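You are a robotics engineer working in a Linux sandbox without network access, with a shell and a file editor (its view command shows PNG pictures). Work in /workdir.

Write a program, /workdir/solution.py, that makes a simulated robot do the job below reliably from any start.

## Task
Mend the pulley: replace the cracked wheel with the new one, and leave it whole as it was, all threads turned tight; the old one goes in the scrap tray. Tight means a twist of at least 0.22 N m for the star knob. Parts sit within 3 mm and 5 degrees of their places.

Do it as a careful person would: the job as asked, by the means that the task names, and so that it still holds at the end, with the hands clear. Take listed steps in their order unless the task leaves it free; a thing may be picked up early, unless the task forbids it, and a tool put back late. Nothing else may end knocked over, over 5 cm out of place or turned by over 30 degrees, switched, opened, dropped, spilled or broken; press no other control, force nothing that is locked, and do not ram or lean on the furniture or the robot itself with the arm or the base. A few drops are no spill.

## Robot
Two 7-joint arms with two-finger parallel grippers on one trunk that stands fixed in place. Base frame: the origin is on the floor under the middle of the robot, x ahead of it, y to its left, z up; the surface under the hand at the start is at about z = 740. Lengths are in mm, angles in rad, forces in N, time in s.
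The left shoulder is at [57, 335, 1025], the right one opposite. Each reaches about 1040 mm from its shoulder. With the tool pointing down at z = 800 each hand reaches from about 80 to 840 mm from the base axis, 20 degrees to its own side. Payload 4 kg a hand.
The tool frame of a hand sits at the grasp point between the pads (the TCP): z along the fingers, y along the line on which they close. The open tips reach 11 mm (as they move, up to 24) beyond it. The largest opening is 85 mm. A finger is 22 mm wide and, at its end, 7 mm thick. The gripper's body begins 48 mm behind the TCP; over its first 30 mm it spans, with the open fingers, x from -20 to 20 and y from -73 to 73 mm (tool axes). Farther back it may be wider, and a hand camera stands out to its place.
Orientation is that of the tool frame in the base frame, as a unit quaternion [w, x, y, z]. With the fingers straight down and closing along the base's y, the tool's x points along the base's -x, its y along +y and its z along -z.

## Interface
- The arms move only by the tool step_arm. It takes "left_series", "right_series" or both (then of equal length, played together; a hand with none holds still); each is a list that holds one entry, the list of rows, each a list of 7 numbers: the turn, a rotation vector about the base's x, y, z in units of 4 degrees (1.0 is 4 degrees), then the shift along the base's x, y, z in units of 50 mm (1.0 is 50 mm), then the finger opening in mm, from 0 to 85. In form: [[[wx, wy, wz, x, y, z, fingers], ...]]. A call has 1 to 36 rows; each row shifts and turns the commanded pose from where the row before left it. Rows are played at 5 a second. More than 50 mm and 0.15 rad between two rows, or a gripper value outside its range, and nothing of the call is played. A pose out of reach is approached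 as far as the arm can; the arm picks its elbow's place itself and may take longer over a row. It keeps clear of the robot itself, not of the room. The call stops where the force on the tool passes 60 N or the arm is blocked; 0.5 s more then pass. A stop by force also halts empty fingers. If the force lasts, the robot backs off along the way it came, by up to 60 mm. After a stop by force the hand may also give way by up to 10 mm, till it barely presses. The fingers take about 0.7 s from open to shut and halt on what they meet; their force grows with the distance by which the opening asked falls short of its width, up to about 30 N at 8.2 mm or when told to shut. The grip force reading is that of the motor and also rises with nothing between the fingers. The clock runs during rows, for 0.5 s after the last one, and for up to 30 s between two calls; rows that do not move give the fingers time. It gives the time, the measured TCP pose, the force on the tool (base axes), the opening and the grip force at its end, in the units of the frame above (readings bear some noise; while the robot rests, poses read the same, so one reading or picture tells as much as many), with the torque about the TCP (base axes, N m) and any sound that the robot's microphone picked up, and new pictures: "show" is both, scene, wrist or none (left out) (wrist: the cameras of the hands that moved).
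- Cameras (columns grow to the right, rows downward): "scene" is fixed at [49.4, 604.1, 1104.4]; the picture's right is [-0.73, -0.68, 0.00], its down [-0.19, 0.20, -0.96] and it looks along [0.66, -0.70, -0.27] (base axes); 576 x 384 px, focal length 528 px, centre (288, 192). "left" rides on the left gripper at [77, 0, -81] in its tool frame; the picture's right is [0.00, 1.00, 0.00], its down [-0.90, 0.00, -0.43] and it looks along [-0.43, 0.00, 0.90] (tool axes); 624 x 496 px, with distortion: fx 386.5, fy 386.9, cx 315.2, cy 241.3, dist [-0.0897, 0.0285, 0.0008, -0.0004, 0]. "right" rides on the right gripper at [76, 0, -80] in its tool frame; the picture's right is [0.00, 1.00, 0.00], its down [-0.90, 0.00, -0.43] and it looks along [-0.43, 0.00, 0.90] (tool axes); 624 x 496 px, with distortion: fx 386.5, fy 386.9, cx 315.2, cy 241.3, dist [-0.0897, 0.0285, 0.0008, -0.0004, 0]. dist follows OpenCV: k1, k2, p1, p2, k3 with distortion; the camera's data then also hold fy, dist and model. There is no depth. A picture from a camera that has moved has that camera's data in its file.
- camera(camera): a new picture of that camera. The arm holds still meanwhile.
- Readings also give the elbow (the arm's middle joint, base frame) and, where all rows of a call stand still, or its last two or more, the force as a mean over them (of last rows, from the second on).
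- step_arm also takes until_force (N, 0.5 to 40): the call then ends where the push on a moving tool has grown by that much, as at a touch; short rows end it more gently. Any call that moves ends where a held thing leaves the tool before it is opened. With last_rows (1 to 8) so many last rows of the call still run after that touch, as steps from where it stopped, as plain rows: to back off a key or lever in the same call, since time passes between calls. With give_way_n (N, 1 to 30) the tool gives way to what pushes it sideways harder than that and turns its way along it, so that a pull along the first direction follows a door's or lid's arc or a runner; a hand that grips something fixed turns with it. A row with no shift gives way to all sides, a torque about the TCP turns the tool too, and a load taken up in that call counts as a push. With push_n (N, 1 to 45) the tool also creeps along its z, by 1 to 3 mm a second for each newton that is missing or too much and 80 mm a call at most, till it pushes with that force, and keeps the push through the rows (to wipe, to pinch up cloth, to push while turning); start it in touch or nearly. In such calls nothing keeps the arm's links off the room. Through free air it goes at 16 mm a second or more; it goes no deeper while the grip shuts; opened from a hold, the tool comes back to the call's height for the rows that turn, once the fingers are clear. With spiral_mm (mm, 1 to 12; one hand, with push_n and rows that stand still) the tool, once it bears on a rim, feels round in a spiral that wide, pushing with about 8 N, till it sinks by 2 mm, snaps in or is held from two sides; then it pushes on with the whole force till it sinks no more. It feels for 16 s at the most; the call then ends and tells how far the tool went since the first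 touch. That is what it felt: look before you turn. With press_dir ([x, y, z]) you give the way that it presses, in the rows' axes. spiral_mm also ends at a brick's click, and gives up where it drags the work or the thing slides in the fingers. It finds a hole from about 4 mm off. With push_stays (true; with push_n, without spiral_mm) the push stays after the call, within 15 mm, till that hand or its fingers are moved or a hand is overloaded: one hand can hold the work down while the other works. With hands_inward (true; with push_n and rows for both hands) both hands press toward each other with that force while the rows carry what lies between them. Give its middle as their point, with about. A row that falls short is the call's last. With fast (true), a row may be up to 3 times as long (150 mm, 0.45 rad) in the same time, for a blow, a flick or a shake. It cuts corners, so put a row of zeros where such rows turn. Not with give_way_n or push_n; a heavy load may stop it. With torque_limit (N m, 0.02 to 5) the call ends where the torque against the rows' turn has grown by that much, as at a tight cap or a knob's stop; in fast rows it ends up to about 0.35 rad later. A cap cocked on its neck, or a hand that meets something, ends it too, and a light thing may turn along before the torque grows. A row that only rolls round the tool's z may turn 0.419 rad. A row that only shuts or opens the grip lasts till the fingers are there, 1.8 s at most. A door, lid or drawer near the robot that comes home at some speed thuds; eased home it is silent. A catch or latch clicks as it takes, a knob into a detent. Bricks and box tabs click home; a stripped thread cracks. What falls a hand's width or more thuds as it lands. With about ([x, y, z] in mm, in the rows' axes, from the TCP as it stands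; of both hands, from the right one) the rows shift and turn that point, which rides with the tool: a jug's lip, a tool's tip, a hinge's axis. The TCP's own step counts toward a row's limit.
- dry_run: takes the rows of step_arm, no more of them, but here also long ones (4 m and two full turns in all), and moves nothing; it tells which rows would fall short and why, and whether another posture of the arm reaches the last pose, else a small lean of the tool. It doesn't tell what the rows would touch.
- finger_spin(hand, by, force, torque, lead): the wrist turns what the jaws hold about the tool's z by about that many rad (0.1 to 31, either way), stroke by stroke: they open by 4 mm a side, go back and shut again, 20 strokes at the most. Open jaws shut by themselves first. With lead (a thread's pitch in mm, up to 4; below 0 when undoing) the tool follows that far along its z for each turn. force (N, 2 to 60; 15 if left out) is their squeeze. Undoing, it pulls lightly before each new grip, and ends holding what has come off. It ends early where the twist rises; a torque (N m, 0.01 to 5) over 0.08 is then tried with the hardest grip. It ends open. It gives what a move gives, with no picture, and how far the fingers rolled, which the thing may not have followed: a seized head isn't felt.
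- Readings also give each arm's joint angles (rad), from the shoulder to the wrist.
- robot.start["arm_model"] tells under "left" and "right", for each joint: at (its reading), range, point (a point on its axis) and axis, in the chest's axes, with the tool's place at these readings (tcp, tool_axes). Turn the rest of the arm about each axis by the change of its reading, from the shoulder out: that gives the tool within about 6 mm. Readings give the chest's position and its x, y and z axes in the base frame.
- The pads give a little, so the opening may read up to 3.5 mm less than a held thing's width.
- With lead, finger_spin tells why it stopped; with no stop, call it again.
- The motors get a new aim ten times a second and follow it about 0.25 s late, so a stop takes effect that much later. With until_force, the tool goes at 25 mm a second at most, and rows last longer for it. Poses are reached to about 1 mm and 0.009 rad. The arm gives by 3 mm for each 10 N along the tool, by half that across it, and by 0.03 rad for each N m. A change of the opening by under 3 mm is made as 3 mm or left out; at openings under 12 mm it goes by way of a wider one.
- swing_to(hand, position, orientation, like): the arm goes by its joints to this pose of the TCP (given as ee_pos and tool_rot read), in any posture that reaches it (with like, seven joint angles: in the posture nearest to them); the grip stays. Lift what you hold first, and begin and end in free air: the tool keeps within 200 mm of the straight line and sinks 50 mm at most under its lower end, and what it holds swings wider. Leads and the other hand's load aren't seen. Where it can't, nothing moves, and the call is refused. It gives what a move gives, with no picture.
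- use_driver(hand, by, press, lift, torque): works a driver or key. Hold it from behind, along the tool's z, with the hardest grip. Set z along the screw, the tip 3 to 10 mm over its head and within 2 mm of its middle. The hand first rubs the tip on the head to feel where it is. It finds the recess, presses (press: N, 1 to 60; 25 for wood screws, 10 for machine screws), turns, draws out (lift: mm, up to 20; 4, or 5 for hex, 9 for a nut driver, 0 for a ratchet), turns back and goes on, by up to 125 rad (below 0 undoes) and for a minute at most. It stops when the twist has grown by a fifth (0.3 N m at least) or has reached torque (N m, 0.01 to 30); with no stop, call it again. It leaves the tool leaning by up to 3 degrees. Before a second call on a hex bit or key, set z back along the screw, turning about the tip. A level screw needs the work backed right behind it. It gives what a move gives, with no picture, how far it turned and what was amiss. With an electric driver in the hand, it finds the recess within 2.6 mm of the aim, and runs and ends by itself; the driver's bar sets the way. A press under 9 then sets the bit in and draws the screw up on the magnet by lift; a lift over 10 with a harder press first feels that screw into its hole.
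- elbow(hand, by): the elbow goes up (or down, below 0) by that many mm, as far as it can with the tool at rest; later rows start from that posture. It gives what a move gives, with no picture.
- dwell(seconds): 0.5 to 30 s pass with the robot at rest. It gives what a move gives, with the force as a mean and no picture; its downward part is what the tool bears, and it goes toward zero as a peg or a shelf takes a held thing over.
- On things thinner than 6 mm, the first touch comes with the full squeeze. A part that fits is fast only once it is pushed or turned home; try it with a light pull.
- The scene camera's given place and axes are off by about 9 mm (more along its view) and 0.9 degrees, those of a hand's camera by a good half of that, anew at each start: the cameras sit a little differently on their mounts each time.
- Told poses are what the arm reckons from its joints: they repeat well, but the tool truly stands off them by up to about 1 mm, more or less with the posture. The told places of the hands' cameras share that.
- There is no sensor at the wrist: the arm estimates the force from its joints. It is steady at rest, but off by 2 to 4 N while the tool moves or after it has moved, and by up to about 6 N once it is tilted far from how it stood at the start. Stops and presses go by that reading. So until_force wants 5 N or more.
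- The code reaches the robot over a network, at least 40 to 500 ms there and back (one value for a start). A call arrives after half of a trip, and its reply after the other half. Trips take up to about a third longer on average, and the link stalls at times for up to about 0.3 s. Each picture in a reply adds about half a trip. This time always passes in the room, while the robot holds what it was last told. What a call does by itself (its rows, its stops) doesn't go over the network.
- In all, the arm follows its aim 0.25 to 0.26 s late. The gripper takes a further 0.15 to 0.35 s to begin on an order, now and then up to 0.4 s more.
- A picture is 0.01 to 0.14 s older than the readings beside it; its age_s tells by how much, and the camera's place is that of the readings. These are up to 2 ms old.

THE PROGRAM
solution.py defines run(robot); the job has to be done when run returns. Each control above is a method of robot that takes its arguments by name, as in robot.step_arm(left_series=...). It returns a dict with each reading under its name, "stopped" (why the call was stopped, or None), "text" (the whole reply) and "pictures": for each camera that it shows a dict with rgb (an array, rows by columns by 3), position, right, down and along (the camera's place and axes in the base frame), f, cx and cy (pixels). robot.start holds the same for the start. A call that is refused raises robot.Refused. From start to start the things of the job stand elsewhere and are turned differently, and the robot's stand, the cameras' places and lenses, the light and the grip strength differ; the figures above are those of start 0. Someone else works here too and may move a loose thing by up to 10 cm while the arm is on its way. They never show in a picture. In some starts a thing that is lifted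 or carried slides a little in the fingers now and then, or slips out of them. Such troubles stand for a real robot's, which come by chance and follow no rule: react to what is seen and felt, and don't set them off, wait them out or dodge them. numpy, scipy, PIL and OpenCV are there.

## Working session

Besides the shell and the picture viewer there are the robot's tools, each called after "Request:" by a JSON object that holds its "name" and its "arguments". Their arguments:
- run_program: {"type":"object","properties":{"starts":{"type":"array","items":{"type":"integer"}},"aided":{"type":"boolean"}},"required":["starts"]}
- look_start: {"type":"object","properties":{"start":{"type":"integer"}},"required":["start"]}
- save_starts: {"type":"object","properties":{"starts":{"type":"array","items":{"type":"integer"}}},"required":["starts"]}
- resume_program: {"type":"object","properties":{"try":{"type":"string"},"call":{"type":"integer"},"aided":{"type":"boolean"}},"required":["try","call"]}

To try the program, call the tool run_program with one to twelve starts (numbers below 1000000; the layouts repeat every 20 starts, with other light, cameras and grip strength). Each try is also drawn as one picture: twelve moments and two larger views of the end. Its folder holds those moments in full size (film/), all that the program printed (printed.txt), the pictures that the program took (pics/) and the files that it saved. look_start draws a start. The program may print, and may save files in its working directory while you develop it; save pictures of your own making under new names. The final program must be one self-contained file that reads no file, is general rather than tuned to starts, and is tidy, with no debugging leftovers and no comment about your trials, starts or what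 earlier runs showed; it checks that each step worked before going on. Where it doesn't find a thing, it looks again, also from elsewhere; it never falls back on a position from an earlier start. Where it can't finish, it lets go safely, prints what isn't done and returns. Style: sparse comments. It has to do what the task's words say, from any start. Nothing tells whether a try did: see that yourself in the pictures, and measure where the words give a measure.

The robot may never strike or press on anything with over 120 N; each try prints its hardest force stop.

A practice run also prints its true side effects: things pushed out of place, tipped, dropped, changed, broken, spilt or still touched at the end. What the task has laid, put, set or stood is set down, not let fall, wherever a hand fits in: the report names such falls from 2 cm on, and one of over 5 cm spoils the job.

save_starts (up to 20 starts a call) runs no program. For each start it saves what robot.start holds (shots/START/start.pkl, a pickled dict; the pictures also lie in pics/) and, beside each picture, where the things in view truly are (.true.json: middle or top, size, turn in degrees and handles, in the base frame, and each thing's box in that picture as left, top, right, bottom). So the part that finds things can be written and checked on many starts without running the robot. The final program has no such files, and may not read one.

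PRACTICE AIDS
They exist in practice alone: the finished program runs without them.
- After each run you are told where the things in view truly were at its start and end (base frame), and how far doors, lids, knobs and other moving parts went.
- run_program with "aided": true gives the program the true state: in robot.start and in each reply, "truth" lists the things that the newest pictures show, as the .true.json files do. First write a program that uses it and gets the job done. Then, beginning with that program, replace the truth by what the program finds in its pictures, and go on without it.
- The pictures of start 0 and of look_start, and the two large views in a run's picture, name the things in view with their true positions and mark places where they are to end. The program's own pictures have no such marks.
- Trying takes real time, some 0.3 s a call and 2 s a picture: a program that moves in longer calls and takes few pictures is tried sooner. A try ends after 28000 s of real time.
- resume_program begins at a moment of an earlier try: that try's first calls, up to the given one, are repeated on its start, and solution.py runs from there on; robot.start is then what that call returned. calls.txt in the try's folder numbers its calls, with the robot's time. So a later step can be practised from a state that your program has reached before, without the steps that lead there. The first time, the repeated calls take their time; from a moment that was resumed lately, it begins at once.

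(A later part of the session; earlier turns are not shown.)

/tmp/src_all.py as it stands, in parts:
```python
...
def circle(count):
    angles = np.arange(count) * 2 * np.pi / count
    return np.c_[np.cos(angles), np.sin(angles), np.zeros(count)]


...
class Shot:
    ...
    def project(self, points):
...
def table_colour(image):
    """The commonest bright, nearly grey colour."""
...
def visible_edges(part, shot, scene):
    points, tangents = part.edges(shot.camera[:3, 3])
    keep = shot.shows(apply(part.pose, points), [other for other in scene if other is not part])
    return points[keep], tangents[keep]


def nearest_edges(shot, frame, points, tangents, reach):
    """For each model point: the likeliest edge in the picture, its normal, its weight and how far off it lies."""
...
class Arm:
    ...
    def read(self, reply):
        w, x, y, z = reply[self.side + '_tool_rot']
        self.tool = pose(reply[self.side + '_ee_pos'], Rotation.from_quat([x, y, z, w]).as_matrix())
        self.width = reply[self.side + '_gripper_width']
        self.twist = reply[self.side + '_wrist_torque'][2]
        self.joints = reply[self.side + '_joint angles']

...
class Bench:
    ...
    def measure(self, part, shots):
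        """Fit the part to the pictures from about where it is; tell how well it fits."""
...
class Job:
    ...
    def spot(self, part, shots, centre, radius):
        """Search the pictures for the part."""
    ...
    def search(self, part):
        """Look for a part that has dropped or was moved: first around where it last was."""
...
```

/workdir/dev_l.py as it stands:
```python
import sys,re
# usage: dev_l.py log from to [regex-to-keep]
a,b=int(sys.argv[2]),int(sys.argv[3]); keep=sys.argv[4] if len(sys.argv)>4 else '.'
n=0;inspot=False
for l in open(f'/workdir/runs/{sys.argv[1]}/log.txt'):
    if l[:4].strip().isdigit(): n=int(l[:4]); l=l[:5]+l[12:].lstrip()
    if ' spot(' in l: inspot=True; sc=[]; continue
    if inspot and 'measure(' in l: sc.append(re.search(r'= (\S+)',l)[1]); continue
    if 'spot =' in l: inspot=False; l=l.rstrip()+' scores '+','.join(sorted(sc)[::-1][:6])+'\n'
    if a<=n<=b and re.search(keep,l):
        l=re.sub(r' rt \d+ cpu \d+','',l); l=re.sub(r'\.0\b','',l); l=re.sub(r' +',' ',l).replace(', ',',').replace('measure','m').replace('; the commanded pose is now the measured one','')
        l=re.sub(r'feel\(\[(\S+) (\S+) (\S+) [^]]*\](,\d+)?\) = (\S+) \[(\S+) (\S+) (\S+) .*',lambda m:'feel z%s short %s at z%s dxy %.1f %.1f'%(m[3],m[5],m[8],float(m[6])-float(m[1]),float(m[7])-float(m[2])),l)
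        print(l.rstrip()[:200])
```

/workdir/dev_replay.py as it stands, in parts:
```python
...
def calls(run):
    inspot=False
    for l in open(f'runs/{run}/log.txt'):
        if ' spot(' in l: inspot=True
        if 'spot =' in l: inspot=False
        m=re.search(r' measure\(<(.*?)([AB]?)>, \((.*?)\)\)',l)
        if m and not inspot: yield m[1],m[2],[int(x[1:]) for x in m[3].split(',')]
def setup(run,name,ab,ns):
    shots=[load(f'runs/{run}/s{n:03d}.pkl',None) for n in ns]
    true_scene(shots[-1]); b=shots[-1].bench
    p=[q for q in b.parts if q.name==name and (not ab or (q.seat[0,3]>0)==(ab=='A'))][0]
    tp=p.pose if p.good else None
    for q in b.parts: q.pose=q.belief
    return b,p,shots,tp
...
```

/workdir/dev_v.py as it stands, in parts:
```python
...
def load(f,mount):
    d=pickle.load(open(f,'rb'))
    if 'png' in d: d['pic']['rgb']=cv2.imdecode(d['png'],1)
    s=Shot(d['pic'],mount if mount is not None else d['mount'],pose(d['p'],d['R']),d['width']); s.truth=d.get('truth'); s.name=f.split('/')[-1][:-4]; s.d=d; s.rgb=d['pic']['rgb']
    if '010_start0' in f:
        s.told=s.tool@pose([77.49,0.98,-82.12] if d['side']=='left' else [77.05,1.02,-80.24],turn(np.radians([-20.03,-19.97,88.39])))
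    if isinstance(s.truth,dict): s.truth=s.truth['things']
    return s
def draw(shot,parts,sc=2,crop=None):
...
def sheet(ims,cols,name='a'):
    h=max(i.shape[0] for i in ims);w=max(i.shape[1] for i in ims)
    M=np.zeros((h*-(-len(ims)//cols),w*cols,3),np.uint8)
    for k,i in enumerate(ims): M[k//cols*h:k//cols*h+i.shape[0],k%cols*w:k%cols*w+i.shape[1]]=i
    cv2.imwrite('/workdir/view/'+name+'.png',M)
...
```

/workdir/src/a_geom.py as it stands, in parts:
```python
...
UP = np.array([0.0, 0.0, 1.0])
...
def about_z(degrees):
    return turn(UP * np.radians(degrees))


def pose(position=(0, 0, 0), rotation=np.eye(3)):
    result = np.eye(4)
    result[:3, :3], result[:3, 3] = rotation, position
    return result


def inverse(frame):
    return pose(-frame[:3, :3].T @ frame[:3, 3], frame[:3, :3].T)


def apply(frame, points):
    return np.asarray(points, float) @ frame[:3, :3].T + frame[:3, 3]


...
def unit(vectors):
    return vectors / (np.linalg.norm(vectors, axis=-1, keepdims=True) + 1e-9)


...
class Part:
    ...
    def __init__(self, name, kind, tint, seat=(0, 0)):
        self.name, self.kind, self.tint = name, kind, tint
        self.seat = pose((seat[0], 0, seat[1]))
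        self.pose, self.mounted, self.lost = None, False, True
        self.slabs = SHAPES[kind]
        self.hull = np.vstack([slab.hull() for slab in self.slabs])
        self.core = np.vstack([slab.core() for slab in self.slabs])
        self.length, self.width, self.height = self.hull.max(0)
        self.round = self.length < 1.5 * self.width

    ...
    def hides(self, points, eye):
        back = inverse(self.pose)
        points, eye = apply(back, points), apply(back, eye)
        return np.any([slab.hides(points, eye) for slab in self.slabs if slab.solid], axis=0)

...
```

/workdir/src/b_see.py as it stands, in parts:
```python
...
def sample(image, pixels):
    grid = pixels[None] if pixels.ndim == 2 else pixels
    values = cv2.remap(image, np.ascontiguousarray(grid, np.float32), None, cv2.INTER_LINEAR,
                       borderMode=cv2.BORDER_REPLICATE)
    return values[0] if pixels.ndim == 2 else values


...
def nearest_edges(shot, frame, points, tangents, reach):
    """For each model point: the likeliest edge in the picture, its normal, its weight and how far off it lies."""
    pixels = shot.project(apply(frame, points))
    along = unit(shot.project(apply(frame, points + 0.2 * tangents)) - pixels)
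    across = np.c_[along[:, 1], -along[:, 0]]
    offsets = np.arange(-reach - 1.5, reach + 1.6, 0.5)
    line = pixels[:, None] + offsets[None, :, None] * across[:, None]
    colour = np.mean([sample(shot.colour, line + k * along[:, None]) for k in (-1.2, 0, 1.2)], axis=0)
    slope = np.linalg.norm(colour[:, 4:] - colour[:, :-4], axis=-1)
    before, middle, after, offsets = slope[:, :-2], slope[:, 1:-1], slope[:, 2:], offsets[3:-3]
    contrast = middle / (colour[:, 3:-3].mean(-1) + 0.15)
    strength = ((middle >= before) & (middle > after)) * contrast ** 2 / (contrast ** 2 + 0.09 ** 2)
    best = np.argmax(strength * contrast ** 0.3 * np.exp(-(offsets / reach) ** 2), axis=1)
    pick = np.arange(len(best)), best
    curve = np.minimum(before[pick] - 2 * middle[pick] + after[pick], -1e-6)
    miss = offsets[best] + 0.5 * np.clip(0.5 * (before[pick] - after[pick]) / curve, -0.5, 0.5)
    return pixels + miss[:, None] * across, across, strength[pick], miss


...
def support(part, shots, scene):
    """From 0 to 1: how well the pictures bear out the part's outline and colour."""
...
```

```bash
cd /workdir && sed -n 40,75p runs/011_start12/log.txt | cut -c1-175 | grep -v feel; cat > dev_stat.py <<'EOF'
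import re,sys,collections,numpy as np,glob
T=collections.defaultdict(list);F=collections.defaultdict(list)
for f in sorted(sum([glob.glob(f'runs/{r}*/log.txt') for r in sys.argv[1:]],[])):
    inspot=False
    for l in open(f):
        if ' spot(' in l: inspot=True
        if 'spot =' in l: inspot=False
        m=re.search(r' measure\(<(.*?)[AB]?>.* = (\S+) \[\S+ \S+ (\S+) h\S+ t(\S+)\] TRUE .* t(\d+) err \[(.*)\]',l)
        if m:
            e=np.array(m[6].split(),float); ok=np.abs(e).max()<5 and abs(float(m[4])-float(m[5]))<10
            (T if ok else F)[m[1],'spot' if inspot else 'high' if float(m[3])>746 else 'low'].append((float(m[2]),*e,float(m[4])-float(m[5])))
for k in sorted(set(T)|set(F)):
    a=np.array(T[k] or [[0]*5]); print('%-28s n%3d sup min %.2f p10 %.2f med %.2f | z %+.1f..%+.1f xy %.1f tilt %.1f'%(k,len(T[k]),a[:,0].min(),np.percentile(a[:,0],10),np.median(a[:,0]),a[:,3].min(),a[:,3].max(),np.abs(a[:,1:3]).max(),np.abs(a[:,4]).max()),'false',sorted([x[0] for x in F[k]])[::-1][:5])
EOF
python3 dev_stat.py 011
```

```text
  96  228.5  plan(<star knobA>, None) = plan(right [644.2 -16.9 847.2 h152.9 t180.0] w125 -> [545.0 10.0 771.0 h150.1 t180.0] w115 False) 
  96  228.5  pick(<star knobA>, plan(right [644.2 -16.9 847.2 h152.9 t180.0] w125 -> [545.0 10.0 771.0 h150.1 t180.0] w115 False)) rt 333 cpu 17
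 100  236.2  lay_down(right, [545.0 10.0 740.0 h-61.6 t0.0]) rt 341 cpu 17
 101  238.9     | stopped in row 9 (right hand): the held thing left the tool; the commanded pose is now the measured one
Trying again: the star knob slipped out of the fingers.
 101  238.9 recover() rt 344 cpu 17
 103  241.8 bring(<star knobA>, laid_aside) rt 346 cpu 17
 103  241.8  search(<star knobA>) rt 346 cpu 17
 115  259.2   spot(<star knobA>, (#23,#24,#25,#26), [544.98  10.3  930.  ], 240) rt 358 cpu 18
 115  259.2    measure(<star knobA>, (#23,#24,#25,#26)) = 0.38 [530.9 17.5 740.7 h42.0 t0.0] TRUE [529.0, 14.0, 758.0] h156.0 t90 err [ 1.9  3.5 -5.3]
 115  259.2    measure(<star knobA>, (#23,#24,#25,#26)) = 0.34 [531.1 15.9 765.6 h33.2 t174.6] TRUE [529.0, 14.0, 758.0] h156.0 t90 err [ 1.8  2.9 -4.3]
 115  259.2    measure(<star knobA>, (#23,#24,#25,#26)) = 0.47 [524.5 6.9 751.2 h156.6 t56.6] TRUE [529.0, 14.0, 758.0] h156.0 t90 err [ 0.2  1.7 -0.2]
 115  259.2    measure(<star knobA>, (#23,#24,#25,#26)) = 0.38 [535.5 28.2 746.5 h-37.8 t59.2] TRUE [529.0, 14.0, 758.0] h156.0 t90 err [ 1.7  5.2 -5.3]
 115  259.2    measure(<star knobA>, (#23,#24,#25,#26)) = 0.37 [524.2 23.3 748.4 h34.2 t59.2] TRUE [529.0, 14.0, 758.0] h156.0 t90 err [ 0.7  0.6 -3.4]
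 115  259.2    measure(<star knobA>, (#23,#24,#25,#26)) = 0.34 [383.4 -171.9 734.3 h24.4 t0.0] TRUE [529.0, 14.0, 758.0] h156.0 t90 err [-145.6 -185.9  -11.7]
 115  259.2    measure(<star knobA>, (#23,#24,#25,#26)) = 0.24 [658.7 123.9 769.6 h46.8 t0.0] TRUE [645.0, 98.0, 819.0] h-90.0 t0 err [ 13.7  25.9 -37.4]
 115  259.2    measure(<star knobA>, (#23,#24,#25,#26)) = 0.39 [599.3 86.6 780.0 h90.1 t54.9] TRUE [645.0, 98.0, 819.0] h-90.0 t0 err [-35.9 -11.4 -32.1]
 115  259.2    measure(<star knobA>, (#23,#24,#25,#26)) = 0.18 [648.7 108.2 788.5 h4.2 t0.0] TRUE [645.0, 98.0, 819.0] h-90.0 t0 err [  3.7  10.2 -18.5]
 115  259.2    measure(<star knobA>, (#23,#24,#25,#26)) = 0.31 [665.8 108.2 791.7 h-89.3 t56.4] TRUE [645.0, 98.0, 819.0] h-90.0 t0 err [ 11.   12.1 -20.7]
 115  259.2    measure(<star knobA>, (#23,#24,#25,#26)) = 0.33 [647.1 105.9 795.8 h5.5 t0.0] TRUE [645.0, 98.0, 819.0] h-90.0 t0 err [  2.1   7.9 -11.2]
 115  259.2    measure(<star knobA>, (#23,#24,#25,#26)) = 0.23 [772.7 10.3 794.2 h28.5 t0.0] TRUE [645.0, 98.0, 819.0] h-90.0 t0 err [127.7 -87.7 -12.8]
 115  259.2    measure(<star knobA>, (#23,#24,#25,#26)) = 0.28 [753.4 8.5 806.1 h40.0 t0.0] TRUE [645.0, 98.0, 819.0] h-90.0 t0 err [108.4 -89.5  -0.9]
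 115  259.2    measure(<star knobA>, (#23,#24,#25,#26)) = 0.27 [641.0 77.2 827.0 h9.8 t176.0] TRUE [645.0, 98.0, 819.0] h-90.0 t0 err [ -3.5 -21.4  -4. ]
 115  259.2    measure(<star knobA>, (#23,#24,#25,#26)) = 0.27 [645.2 80.2 826.8 h-119.0 t54.2] TRUE [645.0, 98.0, 819.0] h-90.0 t0 err [ -8.6 -13.5  14.8]
 115  259.2    measure(<star knobA>, (#23,#24,#25,#26)) = 0.26 [750.6 11.0 838.9 h55.3 t177.3] TRUE [645.0, 98.0, 819.0] h-90.0 t0 err [106.  -87.3   7.9]
 115  259.2    measure(<star knobA>, (#23,#24,#25,#26)) = 0.08 [643.3 -15.8 804.5 h-98.6 t0.0] TRUE [645.0, 98.0, 819.0] h-90.0 t0 err [  -1.7 -113.8   -2.5]
 115  259.2   spot = True [524.5 6.9 751.2 h156.6 t56.6] TRUE [529.0, 14.0, 758.0] h156.0 t90 err [ 0.2  1.7 -0.2]
 115  259.2  plan(<star knobA>, None) = plan(right [532.1 21.3 774.3 h-117.9 t171.4] w-155 -> [545.0 -0.4 774.6 h-89.9 t132.0] w-124 False) 
 121  273.6  measure(<star knobA>, (#27,#28)) = 0.40 [524.6 5.9 752.4 h156.9 t57.7] TRUE [529.0, 14.0, 758.0] h156.0 t90 err [0.  1.  0.8]
 121  273.6  plan(<star knobA>, None) = plan(right [531.9 20.9 775.2 h-115.9 t170.3] w-153 -> [545.0 -0.4 774.6 h-89.9 t132.0] w-124 False) 
 121  273.6  pick(<star knobA>, plan(right [531.9 20.9 775.2 h-115.9 t170.3] w-153 -> [545.0 -0.4 774.6 h-89.9 t132.0] w-124 False)) rt 380 cpu 27
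 125  281.2  lay_down(right, [545.0 10.0 748.3 h-174.7 t0.0]) rt 386 cpu 27
('cracked wheel', 'high')    n 11 sup min 0.58 p10 0.64 med 0.69 | z -0.0..+0.7 xy 1.0 tilt 0.0 false []
('cracked wheel', 'low')     n 21 sup min 0.70 p10 0.71 med 0.80 | z -0.4..+0.8 xy 1.5 tilt 0.0 false []
('hanger', 'high')           n 24 sup min 0.34 p10 0.60 med 0.76 | z -2.2..+0.8 xy 2.3 tilt 0.0 false []
('hanger', 'low')            n 21 sup min 0.54 p10 0.55 med 0.60 | z -2.0..-0.1 xy 1.6 tilt 0.0 false [0.61, 0.09]
('hanger', 'spot')           n  2 sup min 0.48 p10 0.49 med 0.52 | z -1.3..-1.0 xy 1.7 tilt 0.0 false [0.35, 0.32, 0.3, 0.29, 0.29]
('new wheel', 'high')        n 11 sup min 0.70 p10 0.72 med 0.75 | z +0.1..+0.6 xy 1.2 tilt 0.0 false []
('new wheel', 'low')         n 13 sup min 0.65 p10 0.67 med 0.75 | z -0.2..+0.4 xy 1.6 tilt 0.0 false []
('new wheel', 'spot')        n 14 sup min 0.55 p10 0.57 med 0.67 | z -2.0..+1.9 xy 2.4 tilt 0.0 false [0.31, 0.3, 0.29, 0.29, 0.28]
('scrap tray', 'low')        n 21 sup min 0.43 p10 0.44 med 0.52 | z -3.3..+0.5 xy 3.8 tilt 0.0 false []
('scrap tray', 'spot')       n 41 sup min 0.33 p10 0.36 med 0.43 | z -3.9..+2.6 xy 4.3 tilt 0.0 false [0.35, 0.33, 0.28, 0.27, 0.27]
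('side plate', 'high')       n 24 sup min 0.49 p10 0.63 med 0.74 | z -1.3..+0.1 xy 1.8 tilt 0.0 false [0.12]
('side plate', 'low')        n 23 sup min 0.61 p10 0.73 med 0.80 | z -0.8..+0.3 xy 1.1 tilt 0.0 false []
('side plate', 'spot')       n  2 sup min 0.80 p10 0.80 med 0.80 | z -1.0..-1.0 xy 0.9 tilt 0.0 false [0.48, 0.44, 0.42, 0.39, 0.32]
('spacer', 'high')           n 46 sup min 0.70 p10 0.77 med 0.83 | z +0.2..+1.6 xy 1.9 tilt 0.0 false []
('spacer', 'low')            n 47 sup min 0.61 p10 0.67 med 0.75 | z -0.8..+1.1 xy 1.5 tilt 0.0 false [0.03]
('spacer', 'spot')           n  1 sup min 0.74 p10 0.74 med 0.74 | z -0.4..-0.4 xy 0.6 tilt 0.0 false [0.63, 0.32, 0.31, 0.3, 0.27]
('star knob', 'high')        n205 sup min 0.59 p10 0.65 med 0.71 | z -1.2..+1.2 xy 1.6 tilt 0.0 false [0.4, 0.36, 0.31, 0.26, 0.15]
('star knob', 'low')         n 44 sup min 0.69 p10 0.75 med 0.80 | z -0.5..+1.0 xy 1.2 tilt 0.0 false [0.37, 0.37, 0.3, 0.0, 0.0]
('star knob', 'spot')        n  2 sup min 0.80 p10 0.81 med 0.82 | z -1.1..-0.9 xy 0.5 tilt 0.0 false [0.66, 0.62, 0.58, 0.57, 0.57]
('thrust ring', 'high')      n 23 sup min 0.52 p10 0.59 med 0.67 | z -0.1..+1.8 xy 1.7 tilt 0.0 false []
('thrust ring', 'low')       n 23 sup min 0.62 p10 0.69 med 0.75 | z -0.5..+0.8 xy 1.5 tilt 0.0 false []
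('thrust ring', 'spot')      n  4 sup min 0.48 p10 0.53 med 0.67 | z -0.2..+4.0 xy 0.8 tilt 0.0 false [0.47, 0.44, 0.4, 0.39, 0.38]
```

```bash
cd /workdir && sed -n 75,84p runs/011_start12/log.txt | cut -c1-175 ; cat > dev_crop.py <<'EOF'
exec(open('dev_v.py').read())
def crops(run,ns,point,half=60,sc=3,parts=()):
    ims=[]
    for n in ns:
        s=load(f'runs/{run}/s{n:03d}.pkl',None) if isinstance(n,int) else n
        u=s.project(np.array(point,float)); u=np.clip(u,half,np.array([624,496])-half)
        ims.append(draw(s,parts,sc,(*(u-half),*(u+half))))
    return ims
EOF
cat > t2.py <<'EOF'
exec(open('dev_crop.py').read())
sheet(crops('011_start12',[23,24,25,26],(529,14,758),45,4)+crops('011_start12',[27,28],(529,14,758),72,2.5)+crops('011_start12',[29,30],(543,9,770),72,2.5)+crops('011_start12',[31,32,173,174],(543,9,755),72,2.5),4)
EOF
python3 t2.py
```

```text
 125  281.2  lay_down(right, [545.0 10.0 748.3 h-174.7 t0.0]) rt 386 cpu 27
 128  285.4   inspect_load(right) = True held [12.39 -0.2  25.12] ax [-36.96   0.07] [545.2 9.1 763.2 h-174.6 t7.7] TRUE [545.0, 10.0, 773.0] h165.0 t32 err [ 0.2 -2.5  2.1]
 131  288.3   inspect_load(right) = True held [ 9.13 -0.88 27.51] ax [-27.17   0.05] [545.5 14.5 761.9 h-174.9 t11.8] TRUE [545.0, 13.0, 771.0] h167.0 t40 err [ 0.5 -0.9  2.6]
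 134  290.9   inspect_load(right) = True held [ 9.13 -2.02 26.79] ax [-21.72  -0.24] [545.9 9.7 762.9 h-175.0 t6.3] TRUE [544.0, 11.0, 772.0] h170.0 t52 err [ 2.  -2.6  2.8]
 137  295.5   feel([542.9 8.3 770.5 h-89.2 t157.7], 3) = 4.88 [543.1 8.5 775.4 h-89.1 t157.8]
 144  302.2  measure(<star knobA>, (#32,#33)) = 0.30 [543.9 12.8 745.9 h-176.1 t0.0] TRUE [543.0, 9.0, 755.0] h169.0 t47 err [0.9 3.8 2.9]
 144  302.2 bring = False 
 144  302.2 bring(<star knobA>, laid_aside) rt 409 cpu 27
 144  302.2  plan(<star knobA>, None) = plan(right [543.9 12.8 776.8 h-89.4 t180.0] w-125 -> [545.0 10.0 771.0 h-89.9 t180.0] w-125 False) 
 150  307.9  measure(<star knobA>, (#34,#35)) = 0.37 [542.4 12.5 741.9 h-165.5 t0.0] TRUE [543.0, 9.0, 755.0] h169.0 t47 err [-0.6  3.5 -1.1]
```

View /workdir/view/a.png

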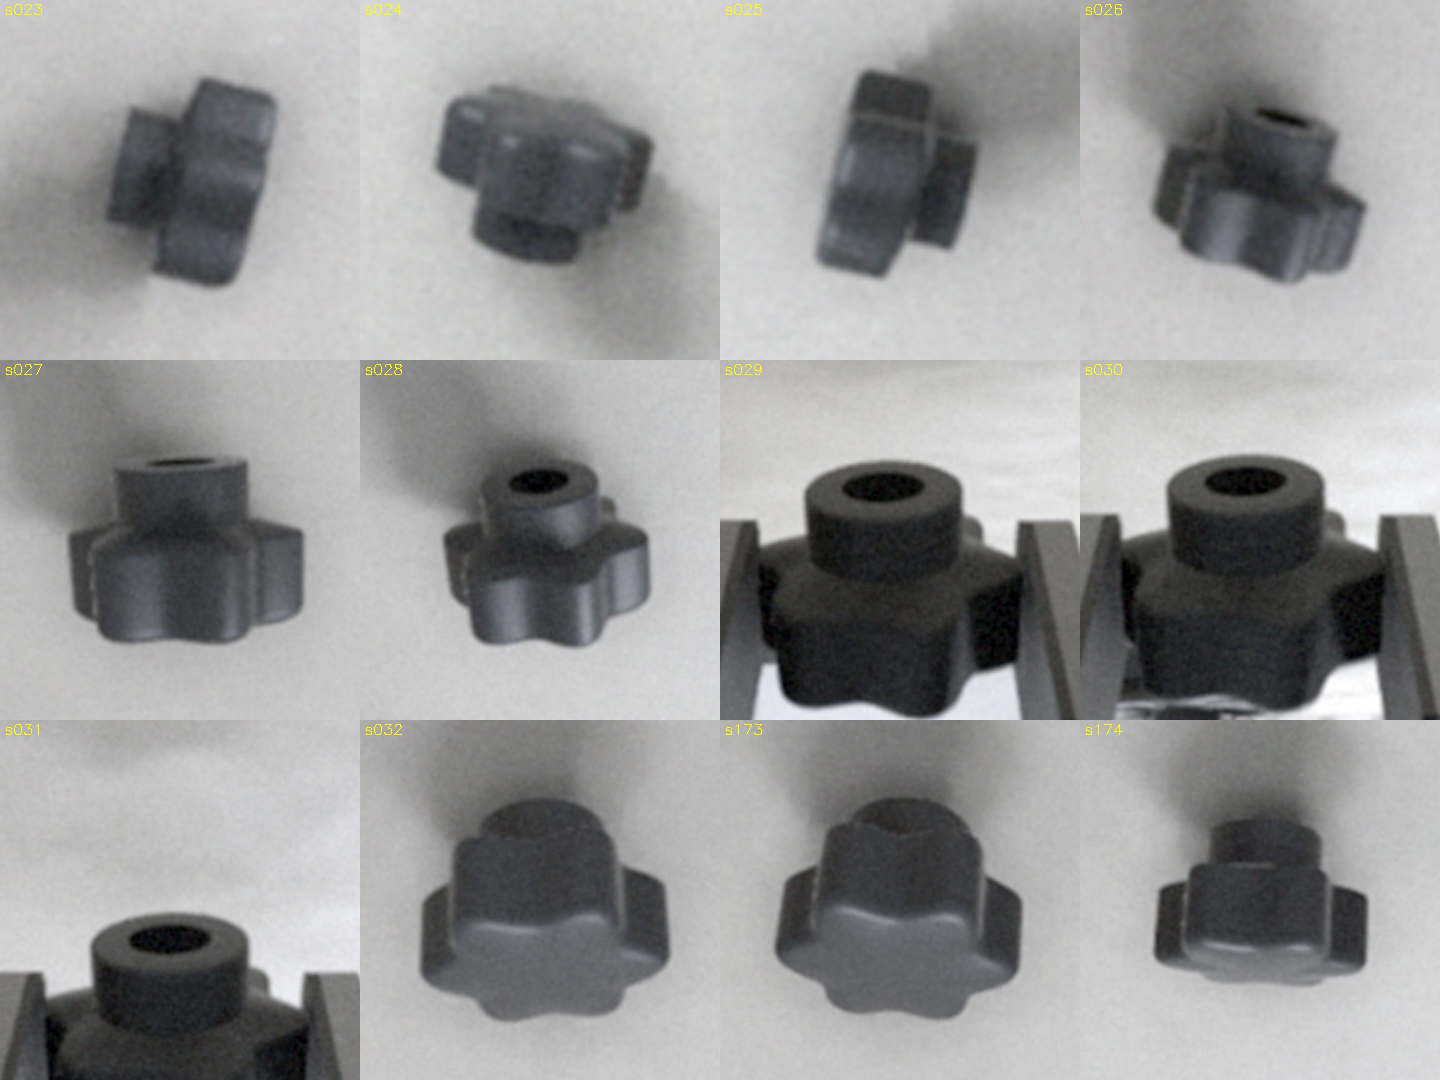

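```bash
cd /workdir && for r in runs/01[01]_*; do grep -H -B1 -A22 'left the tool' $r/log.txt | grep 'left the tool\|spot =\|lay_down\|thread_on' | sed 's/; the commanded.*//; s/runs.//; s/.log.txt//; s/  */ /g' | cut -c1-150; done; grep -h 'held thing\|stopped in row' runs/011_start12/raw.txt | grep -v until | grep -v torque_l | cut -c1-70; python3 dev_l.py 011_start12 500 600 | grep -v 'feel\|recover' | cut -c1-170| head -32
```

```text
010_start0- 276 593.9 thread_on(left, [644.5 33.8 749.0 h100.3 t0.0]) rt 996 cpu 16
010_start0: 277 595.2 | stopped in row 4 (left hand): the held thing left the tool
010_start0- 286 609.7 spot = True [657.8 301.8 740.0 h-4.3 t0.0] TRUE [657.0, 302.0, 756.0] h-156.0 t0 err [ 0.8 -0.2 -0. ]
010_start0- 298 629.1 thread_on(left, [644.5 33.7 748.8 h-18.3 t0.0]) rt 1026 cpu 19
010_start0- 412 788.2 thread_on(left, [645.2 91.1 803.3 h-91.1 t0.0]) rt 1217 cpu 23
010_start0: 413 789.5 | stopped in row 4 (left hand): the held thing left the tool
010_start0- 422 805.8 spot = True [499.0 52.0 739.4 h-91.9 t0.0] TRUE [499.0, 51.0, 761.0] h-91.0 t0 err [ 0. 1. -0.6]
011_start11- 348 835.5 lay_down(left, [580.0 310.0 740.0 h-29.4 t0.0]) rt 1237 cpu 29
011_start11: 349 839.1 | stopped in row 14 (left hand): the held thing left the tool
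011_start11- 362 863.2 spot = True [663.1 345.8 739.3 h0.4 t0.0] TRUE [662.0, 347.0, 756.0] h-92.0 t0 err [ 1.1 -1.2 -1. ]
011_start11- 378 894.5 thread_on(left, [694.5 81.3 748.8 h-36.5 t0.0]) rt 1277 cpu 31
011_start12- 100 236.2 lay_down(right, [545.0 10.0 740.0 h-61.6 t0.0]) rt 341 cpu 17
011_start12: 101 238.9 | stopped in row 9 (right hand): the held thing left the tool
011_start12: 328 623.9 | stopped in row 8 (left hand): the held thing left the tool
011_start12- 343 652.3 spot = True [644.4 -16.7 780.0 h-1.5 t0.0] TRUE [645.0, -17.0, 784.0] h-87.0 t0 err [-0.6 0.3 0.5]
011_start12- 441 800.0 thread_on(left, [644.4 -17.0 780.8 h-28.1 t0.0]) rt 1188 cpu 45
011_start12: 442 800.6 | stopped in row 1 (left hand): the held thing left the tool
011_start12- 455 820.1 spot = True [557.9 -112.6 739.3 h-0.6 t0.0] TRUE [558.0, -112.0, 744.0] h-104.0 t0 err [-0.1 -0.6 -0.2]
011_start12- 500 895.9 thread_on(left, [644.5 40.9 790.6 h-90.5 t0.0]) rt 1255 cpu 49
011_start12: 501 897.0 | stopped in row 4 (left hand): the held thing left the tool
011_start12- 514 917.0 spot = True [465.1 244.3 739.0 h-90.2 t0.0] TRUE [466.0, 244.0, 746.0] h-90.0 t0 err [-0.9 0.3 -1. ]
011_start6- 371 705.2 thread_on(left, [595.3 31.9 748.0 h-29.0 t0.0]) rt 1095 cpu 39
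011_start6: 372 706.2 | stopped in row 3 (left hand): the held thing left the tool
011_start6- 385 725.2 spot = True [622.1 400.9 740.0 h-2.2 t0.0] TRUE [622.0, 400.0, 756.0] h-132.0 t0 err [ 0.1 0.9 -0.2]
011_start6- 403 759.9 thread_on(left, [595.3 31.9 748.1 h78.4 t0.0]) rt 1135 cpu 41
101 238.9 right 9 {} [544.8, 9.9, 783.9] f [2.2, -0.5, 0.8] tq [0.1, 0
442 800.6 left 10 {} [556.8, -111.0, 786.8] f [0.8, 0.5, -0.5] tq [-0.
501 897.0 left 17 {} [488.4, 217.7, 814.5] f [-1.6, 0.2, -0.2] tq [0.0
636 1116.5 left 2 {'push_n': 9, 'spiral_mm': 3, 'press_dir': [0, 0, -1
 500 thread_on(left,[644.5 40.9 790.6 h-90.5 t0])
 501 | stopped in row 4 (left hand): the held thing left the tool; the commanded pose is now the md one
Trying again: the side plate slipped out of the fingers.
 502 bring(<side plate>,seated,<frame>)
 502 search(<side plate>)
 514 spot = True [465.1 244.3 739 h-90.2 t0] TRUE [466,244,746] h-90 t0 err [-0.9 0.3 -1. ] scores 0.80,0.80,0.48,0.44,0.42,0.39
 514 plan(<side plate>,<frame>) = plan(left [465.1 244.3 768.1 h89.8 t180] w102 -> [644.5 40.9 819.7 h89.5 t180] w116 True)
 520 m_pulley((#118,#119)) = 0.73 [644.5 41.2 741.2 h-90.4 t0] TRUE [644,41,780] h-90 t0 err [0.5 0.2 0.7]
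 526 m(<side plate>,(#120,#121)) = 0.80 [464.9 244.9 739.7 h-90.1 t0] TRUE [466,244,746] h-90 t0 err [-1.1 0.9 -0.3]
 526 plan(<side plate>,<frame>) = plan(left [464.9 244.9 768.8 h89.9 t180] w102 -> [644.5 41.2 820.3 h89.6 t180] w116 True)
 526 pick(<side plate>,plan(left [464.9 244.9 768.8 h89.9 t180] w102 -> [644.5 41.2 820.3 h89.6 t180] w116 True))
 530 thread_on(left,[644.5 41.2 791.2 h-90.4 t0])
 533 inspect_load(left) = True held [ 0.59 -0.27 28.47] ax [0.4 0. ] [645.5 41.1 828.5 h-90.7 t0.4] TRUE [646,40,835] h-90 t0 err [-0.5 1.1 -0.5]
 543 m_pulley((#123,#124)) = 0.80 [644.5 41.2 740.6 h-90.3 t0] TRUE [644,41,780] h-90 t0 err [0.5 0.2 0.1]
 543 m(<side plate>,(#123,#124)) = 0.76 [644.9 40.7 790 h-90.2 t0] TRUE [645,41,796] h-90 t0 err [-0.1 -0.3 0. ]
 543 bring = True
 543 bring(<spacerA>,seated,<frame>)
 543 plan(<spacerA>,<frame>) = plan(left [549.8 -55.4 765.2 h89.8 t180] w128 -> [644.2 -16.8 819.6 h-150.3 t180] w-120 True)
 549 m_pulley((#125,#126)) = 0.83 [645 40.7 740.5 h-90.5 t0] TRUE [644,41,780] h-90 t0 err [ 1. -0.3 0. ]
 556 m(<spacerA>,(#127,#128)) = 0.80 [550.2 -55.2 740 h-104.8 t0] TRUE [550,-56,744] h-90 t0 err [0.2 0.8 0.5]
 556 plan(<spacerA>,<frame>) = plan(left [550.2 -55.2 765.1 h89.7 t180] w128 -> [644.4 -17.3 819.5 h-150.5 t180] w-120 True)
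 556 pick(<spacerA>,plan(left [550.2 -55.2 765.1 h89.7 t180] w128 -> [644.4 -17.3 819.5 h-150.5 t180] w-120 True))
Trying again: the fingers did not close on the part.
 560 bring(<spacerA>,seated,<frame>)
 560 plan(<spacerA>,<frame>) = plan(left [550.2 -55.2 765.1 h89.7 t180] w128 -> [644.4 -17.3 819.5 h-150.5 t180] w-120 True)
 566 m_pulley((#129,#130)) = 0.76 [644.9 40.9 740.3 h-90.5 t0] TRUE [644,41,780] h-90 t0 err [ 0.9 -0.1 -0.2]
 572 m(<spacerA>,(#131,#132)) = 0.03 [553.2 -48 740.2 h-104.9 t0] TRUE [485,-81,744] h-89 t0 err [68.2 33. 0.7]
Trying again: the spacer is not where it was.
 573 bring(<spacerA>,seated,<frame>)
 573 search(<spacerA>)
 585 spot = True [484.4 -80.6 739.1 h-1.6 t0] TRUE [485,-81,744] h-89 t0 err [-0.6 0.4 -0.4] scores 0.74,0.63,0.32,0.31,0.30,0.27
 585 plan(<spacerA>,<frame>) = plan(left [484.4 -80.6 765.1 h-112.9 t180] w-69 -> [644.4 -17.1 820.4 h-150.5 t180] w-120 True)
```

```bash
cd /workdir && python3 - <<'EOF'
s=open('src/b_see.py').read()
s=s.replace('''    colour = np.mean([sample(shot.colour, line + k * along[:, None]) for k in (-1.2, 0, 1.2)], axis=0)
    slope = np.linalg.norm(colour[:, 4:] - colour[:, :-4], axis=-1)
''','''    lines = [sample(shot.colour, line + k * along[:, None]) for k in (-1.3, 0, 1.3)]
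    colour = np.mean(lines, axis=0)
    slope = np.linalg.norm(colour[:, 4:] - colour[:, :-4], axis=-1)
    askew = np.linalg.norm(ndimage.uniform_filter1d(lines[2] - lines[0], 5, axis=1), axis=-1)[:, 3:-3]
''')
s=s.replace('''    best = np.argmax(strength''','''    strength /= 1 + (2 * askew / (middle + 1e-6)) ** 4
    best = np.argmax(strength''')
open('src/b_see.py','w').write(s)
s=open('src/a_geom.py').read()
s=s.replace('''        back = inverse(self.pose)
        points, eye = apply(back, points), apply(back, eye)
        return np.any(''','''        rays, way = unit(points - eye), self.middle - eye
        if not (way @ way - (rays @ way) ** 2 < self.size ** 2).any():
            return np.zeros(len(points), bool)
        back = inverse(self.pose)
        points, eye = apply(back, points), apply(back, eye)
        return np.any(''')
s=s.replace('''        self.round = ''','''        self.size = np.linalg.norm(self.hull - UP * self.height / 2, axis=1).max()
        self.round = ''')
open('src/a_geom.py','w').write(s)
EOF
cat > dev_sup.py <<'EOF'
# re-score every logged measure result with the present support()
exec(open('dev_replay.py').read().split("if __name__")[0])
T=collections.defaultdict(list);F=collections.defaultdict(list)
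for run in sys.argv[1:]:
    inspot=False; key=None
    for l in open(f'runs/{run}/log.txt'):
        if ' spot(' in l: inspot=True
        if 'spot =' in l: inspot=False
        m=re.search(r' measure\(<(.*?)([AB]?)>, \((.*?)\)\) = (\S+) \[(\S+) (\S+) (\S+) h(\S+) t(\S+)\] TRUE .* t(\d+) err \[(.*)\]',l)
        if not m or 's' in m[3] or float(m[9])>0: continue
        e=np.array(m[11].split(),float); ok=np.abs(e).max()<5 and float(m[10])<10
        if key!=m[3]+m[1]: b,p,shots,tp=setup(run,m[1],m[2],[int(x[1:]) for x in m[3].split(',')]); key=m[3]+m[1]
        p.pose=pose([float(m[i]) for i in (5,6,7)],about_z(float(m[8])))
        (T if ok else F)[p.kind,inspot].append((support(p,shots,b.scene),float(m[4])))
f=lambda v:' '.join('%.2f(%.2f)'%x for x in v)
for k in sorted(set(T)|set(F)): print(k,'true',f(sorted(T[k])[:3]),'med',np.median(T[k] or [0],0),'| false',f(sorted(F[k])[::-1][:4]))
EOF
time python3 dev_sup.py 011_start12 011_start6 011_start16 011_start9 011_start11
```

```text
('hanger', False) true 0.32(0.34) 0.50(0.55) 0.51(0.55) med [0.67 0.71] | false 0.06(0.09)
('hanger', True) true 0.42(0.48) 0.48(0.55) med [0.45 0.52] | false 0.21(0.27) 0.18(0.26) 0.05(0.08) 0.05(0.07)
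('knob', False) true 0.52(0.64) 0.52(0.64) 0.52(0.65) med [0.6 0.7] | false 0.26(0.37) 0.25(0.37) 0.22(0.30) 0.22(0.36)
('knob', True) true 0.75(0.80) 0.78(0.85) med [0.76 0.82] | false 0.32(0.51) 0.29(0.51) 0.28(0.51) 0.28(0.41)
('plate', False) true 0.54(0.58) 0.59(0.61) 0.61(0.66) med [0.71 0.75] | false 
('plate', True) true 0.77(0.80) 0.77(0.80) med [0.77 0.8 ] | false 0.44(0.48) 0.40(0.44) 0.40(0.42) 0.36(0.39)
('ring', False) true 0.53(0.59) 0.54(0.58) 0.54(0.63) med [0.63 0.69] | false 
('ring', True) true 0.38(0.48) 0.55(0.66) 0.55(0.68) med [0.55 0.67] | false 0.31(0.44) 0.16(0.29) 0.16(0.32) 0.15(0.32)
('spacer', False) true 0.61(0.63) 0.63(0.64) 0.63(0.65) med [0.77 0.79] | false 0.02(0.03)
('spacer', True) true 0.72(0.74) med [0.72 0.74] | false 0.22(0.32) 0.00(0.00) 0.00(0.00) 0.00(0.00)
('tray', False) true 0.41(0.44) 0.42(0.44) 0.44(0.46) med [0.53 0.55] | false 
('wheel', False) true 0.55(0.58) 0.62(0.66) 0.63(0.66) med [0.71 0.75] | false 
('wheel', True) true 0.77(0.80) 0.84(0.86) med [0.81 0.83] | false 0.19(0.29) 0.14(0.24) 0.10(0.20) 0.08(0.16)
real	0m11.352s
user	0m10.023s
sys	0m0.505s
```

```bash
cd /workdir && cat >> dev_crop.py <<'EOF'
exec(open('dev_replay.py').read().split("if __name__")[0])
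def scored(s,p,scene,size=380):
    u=s.project(p.points); c=(u.min(0)+u.max(0))/2; half=(u.max(0)-u.min(0)).max()/2+8; sc=size/2/half
    im=(255*np.clip(s.rgb/table_colour(s.rgb.astype('f'))*0.75,0,1)**0.7).astype(np.uint8)[...,::-1]
    M=np.array([[sc,0,size/2-sc*c[0]],[0,sc,size/2-sc*c[1]]]); im=cv2.warpAffine(im,M,(size,size),flags=cv2.INTER_CUBIC)
    pts,tan=visible_edges(p,s,scene)
    if len(pts):
        _,_,w,m=nearest_edges(s,p.pose,pts,tan,3); w=w*np.exp(-(m/1.3)**2)
        for q,v in zip(s.project(apply(p.pose,pts)),w): cv2.circle(im,tuple(map(int,np.round(M@[*q,1]))),1,(0,int(255*v),int(255*(1-v))),-1)
    cv2.putText(im,'%s %.2f'%(s.name,support(p,[s],scene)),(4,14),0,0.5,(0,255,255),1)
    return im
EOF
cat > t2.py <<'EOF'
exec(open('dev_crop.py').read())
run='011_start9'; ims=[]; seen=collections.Counter()
for name,ab,ns in calls(run):
    seen[name]+=1
    if (name,seen[name]) in (('star knob',1),('star knob',4),('star knob',6),('hanger',2),('thrust ring',1),('scrap tray',1)):
        b,p,shots,tp=setup(run,name,ab,ns); b.measure(p,shots); ims+=[scored(s,p,b.scene,440) for s in shots]
sheet(ims,4)
EOF
python3 t2.py
```

```text
(no output)
```

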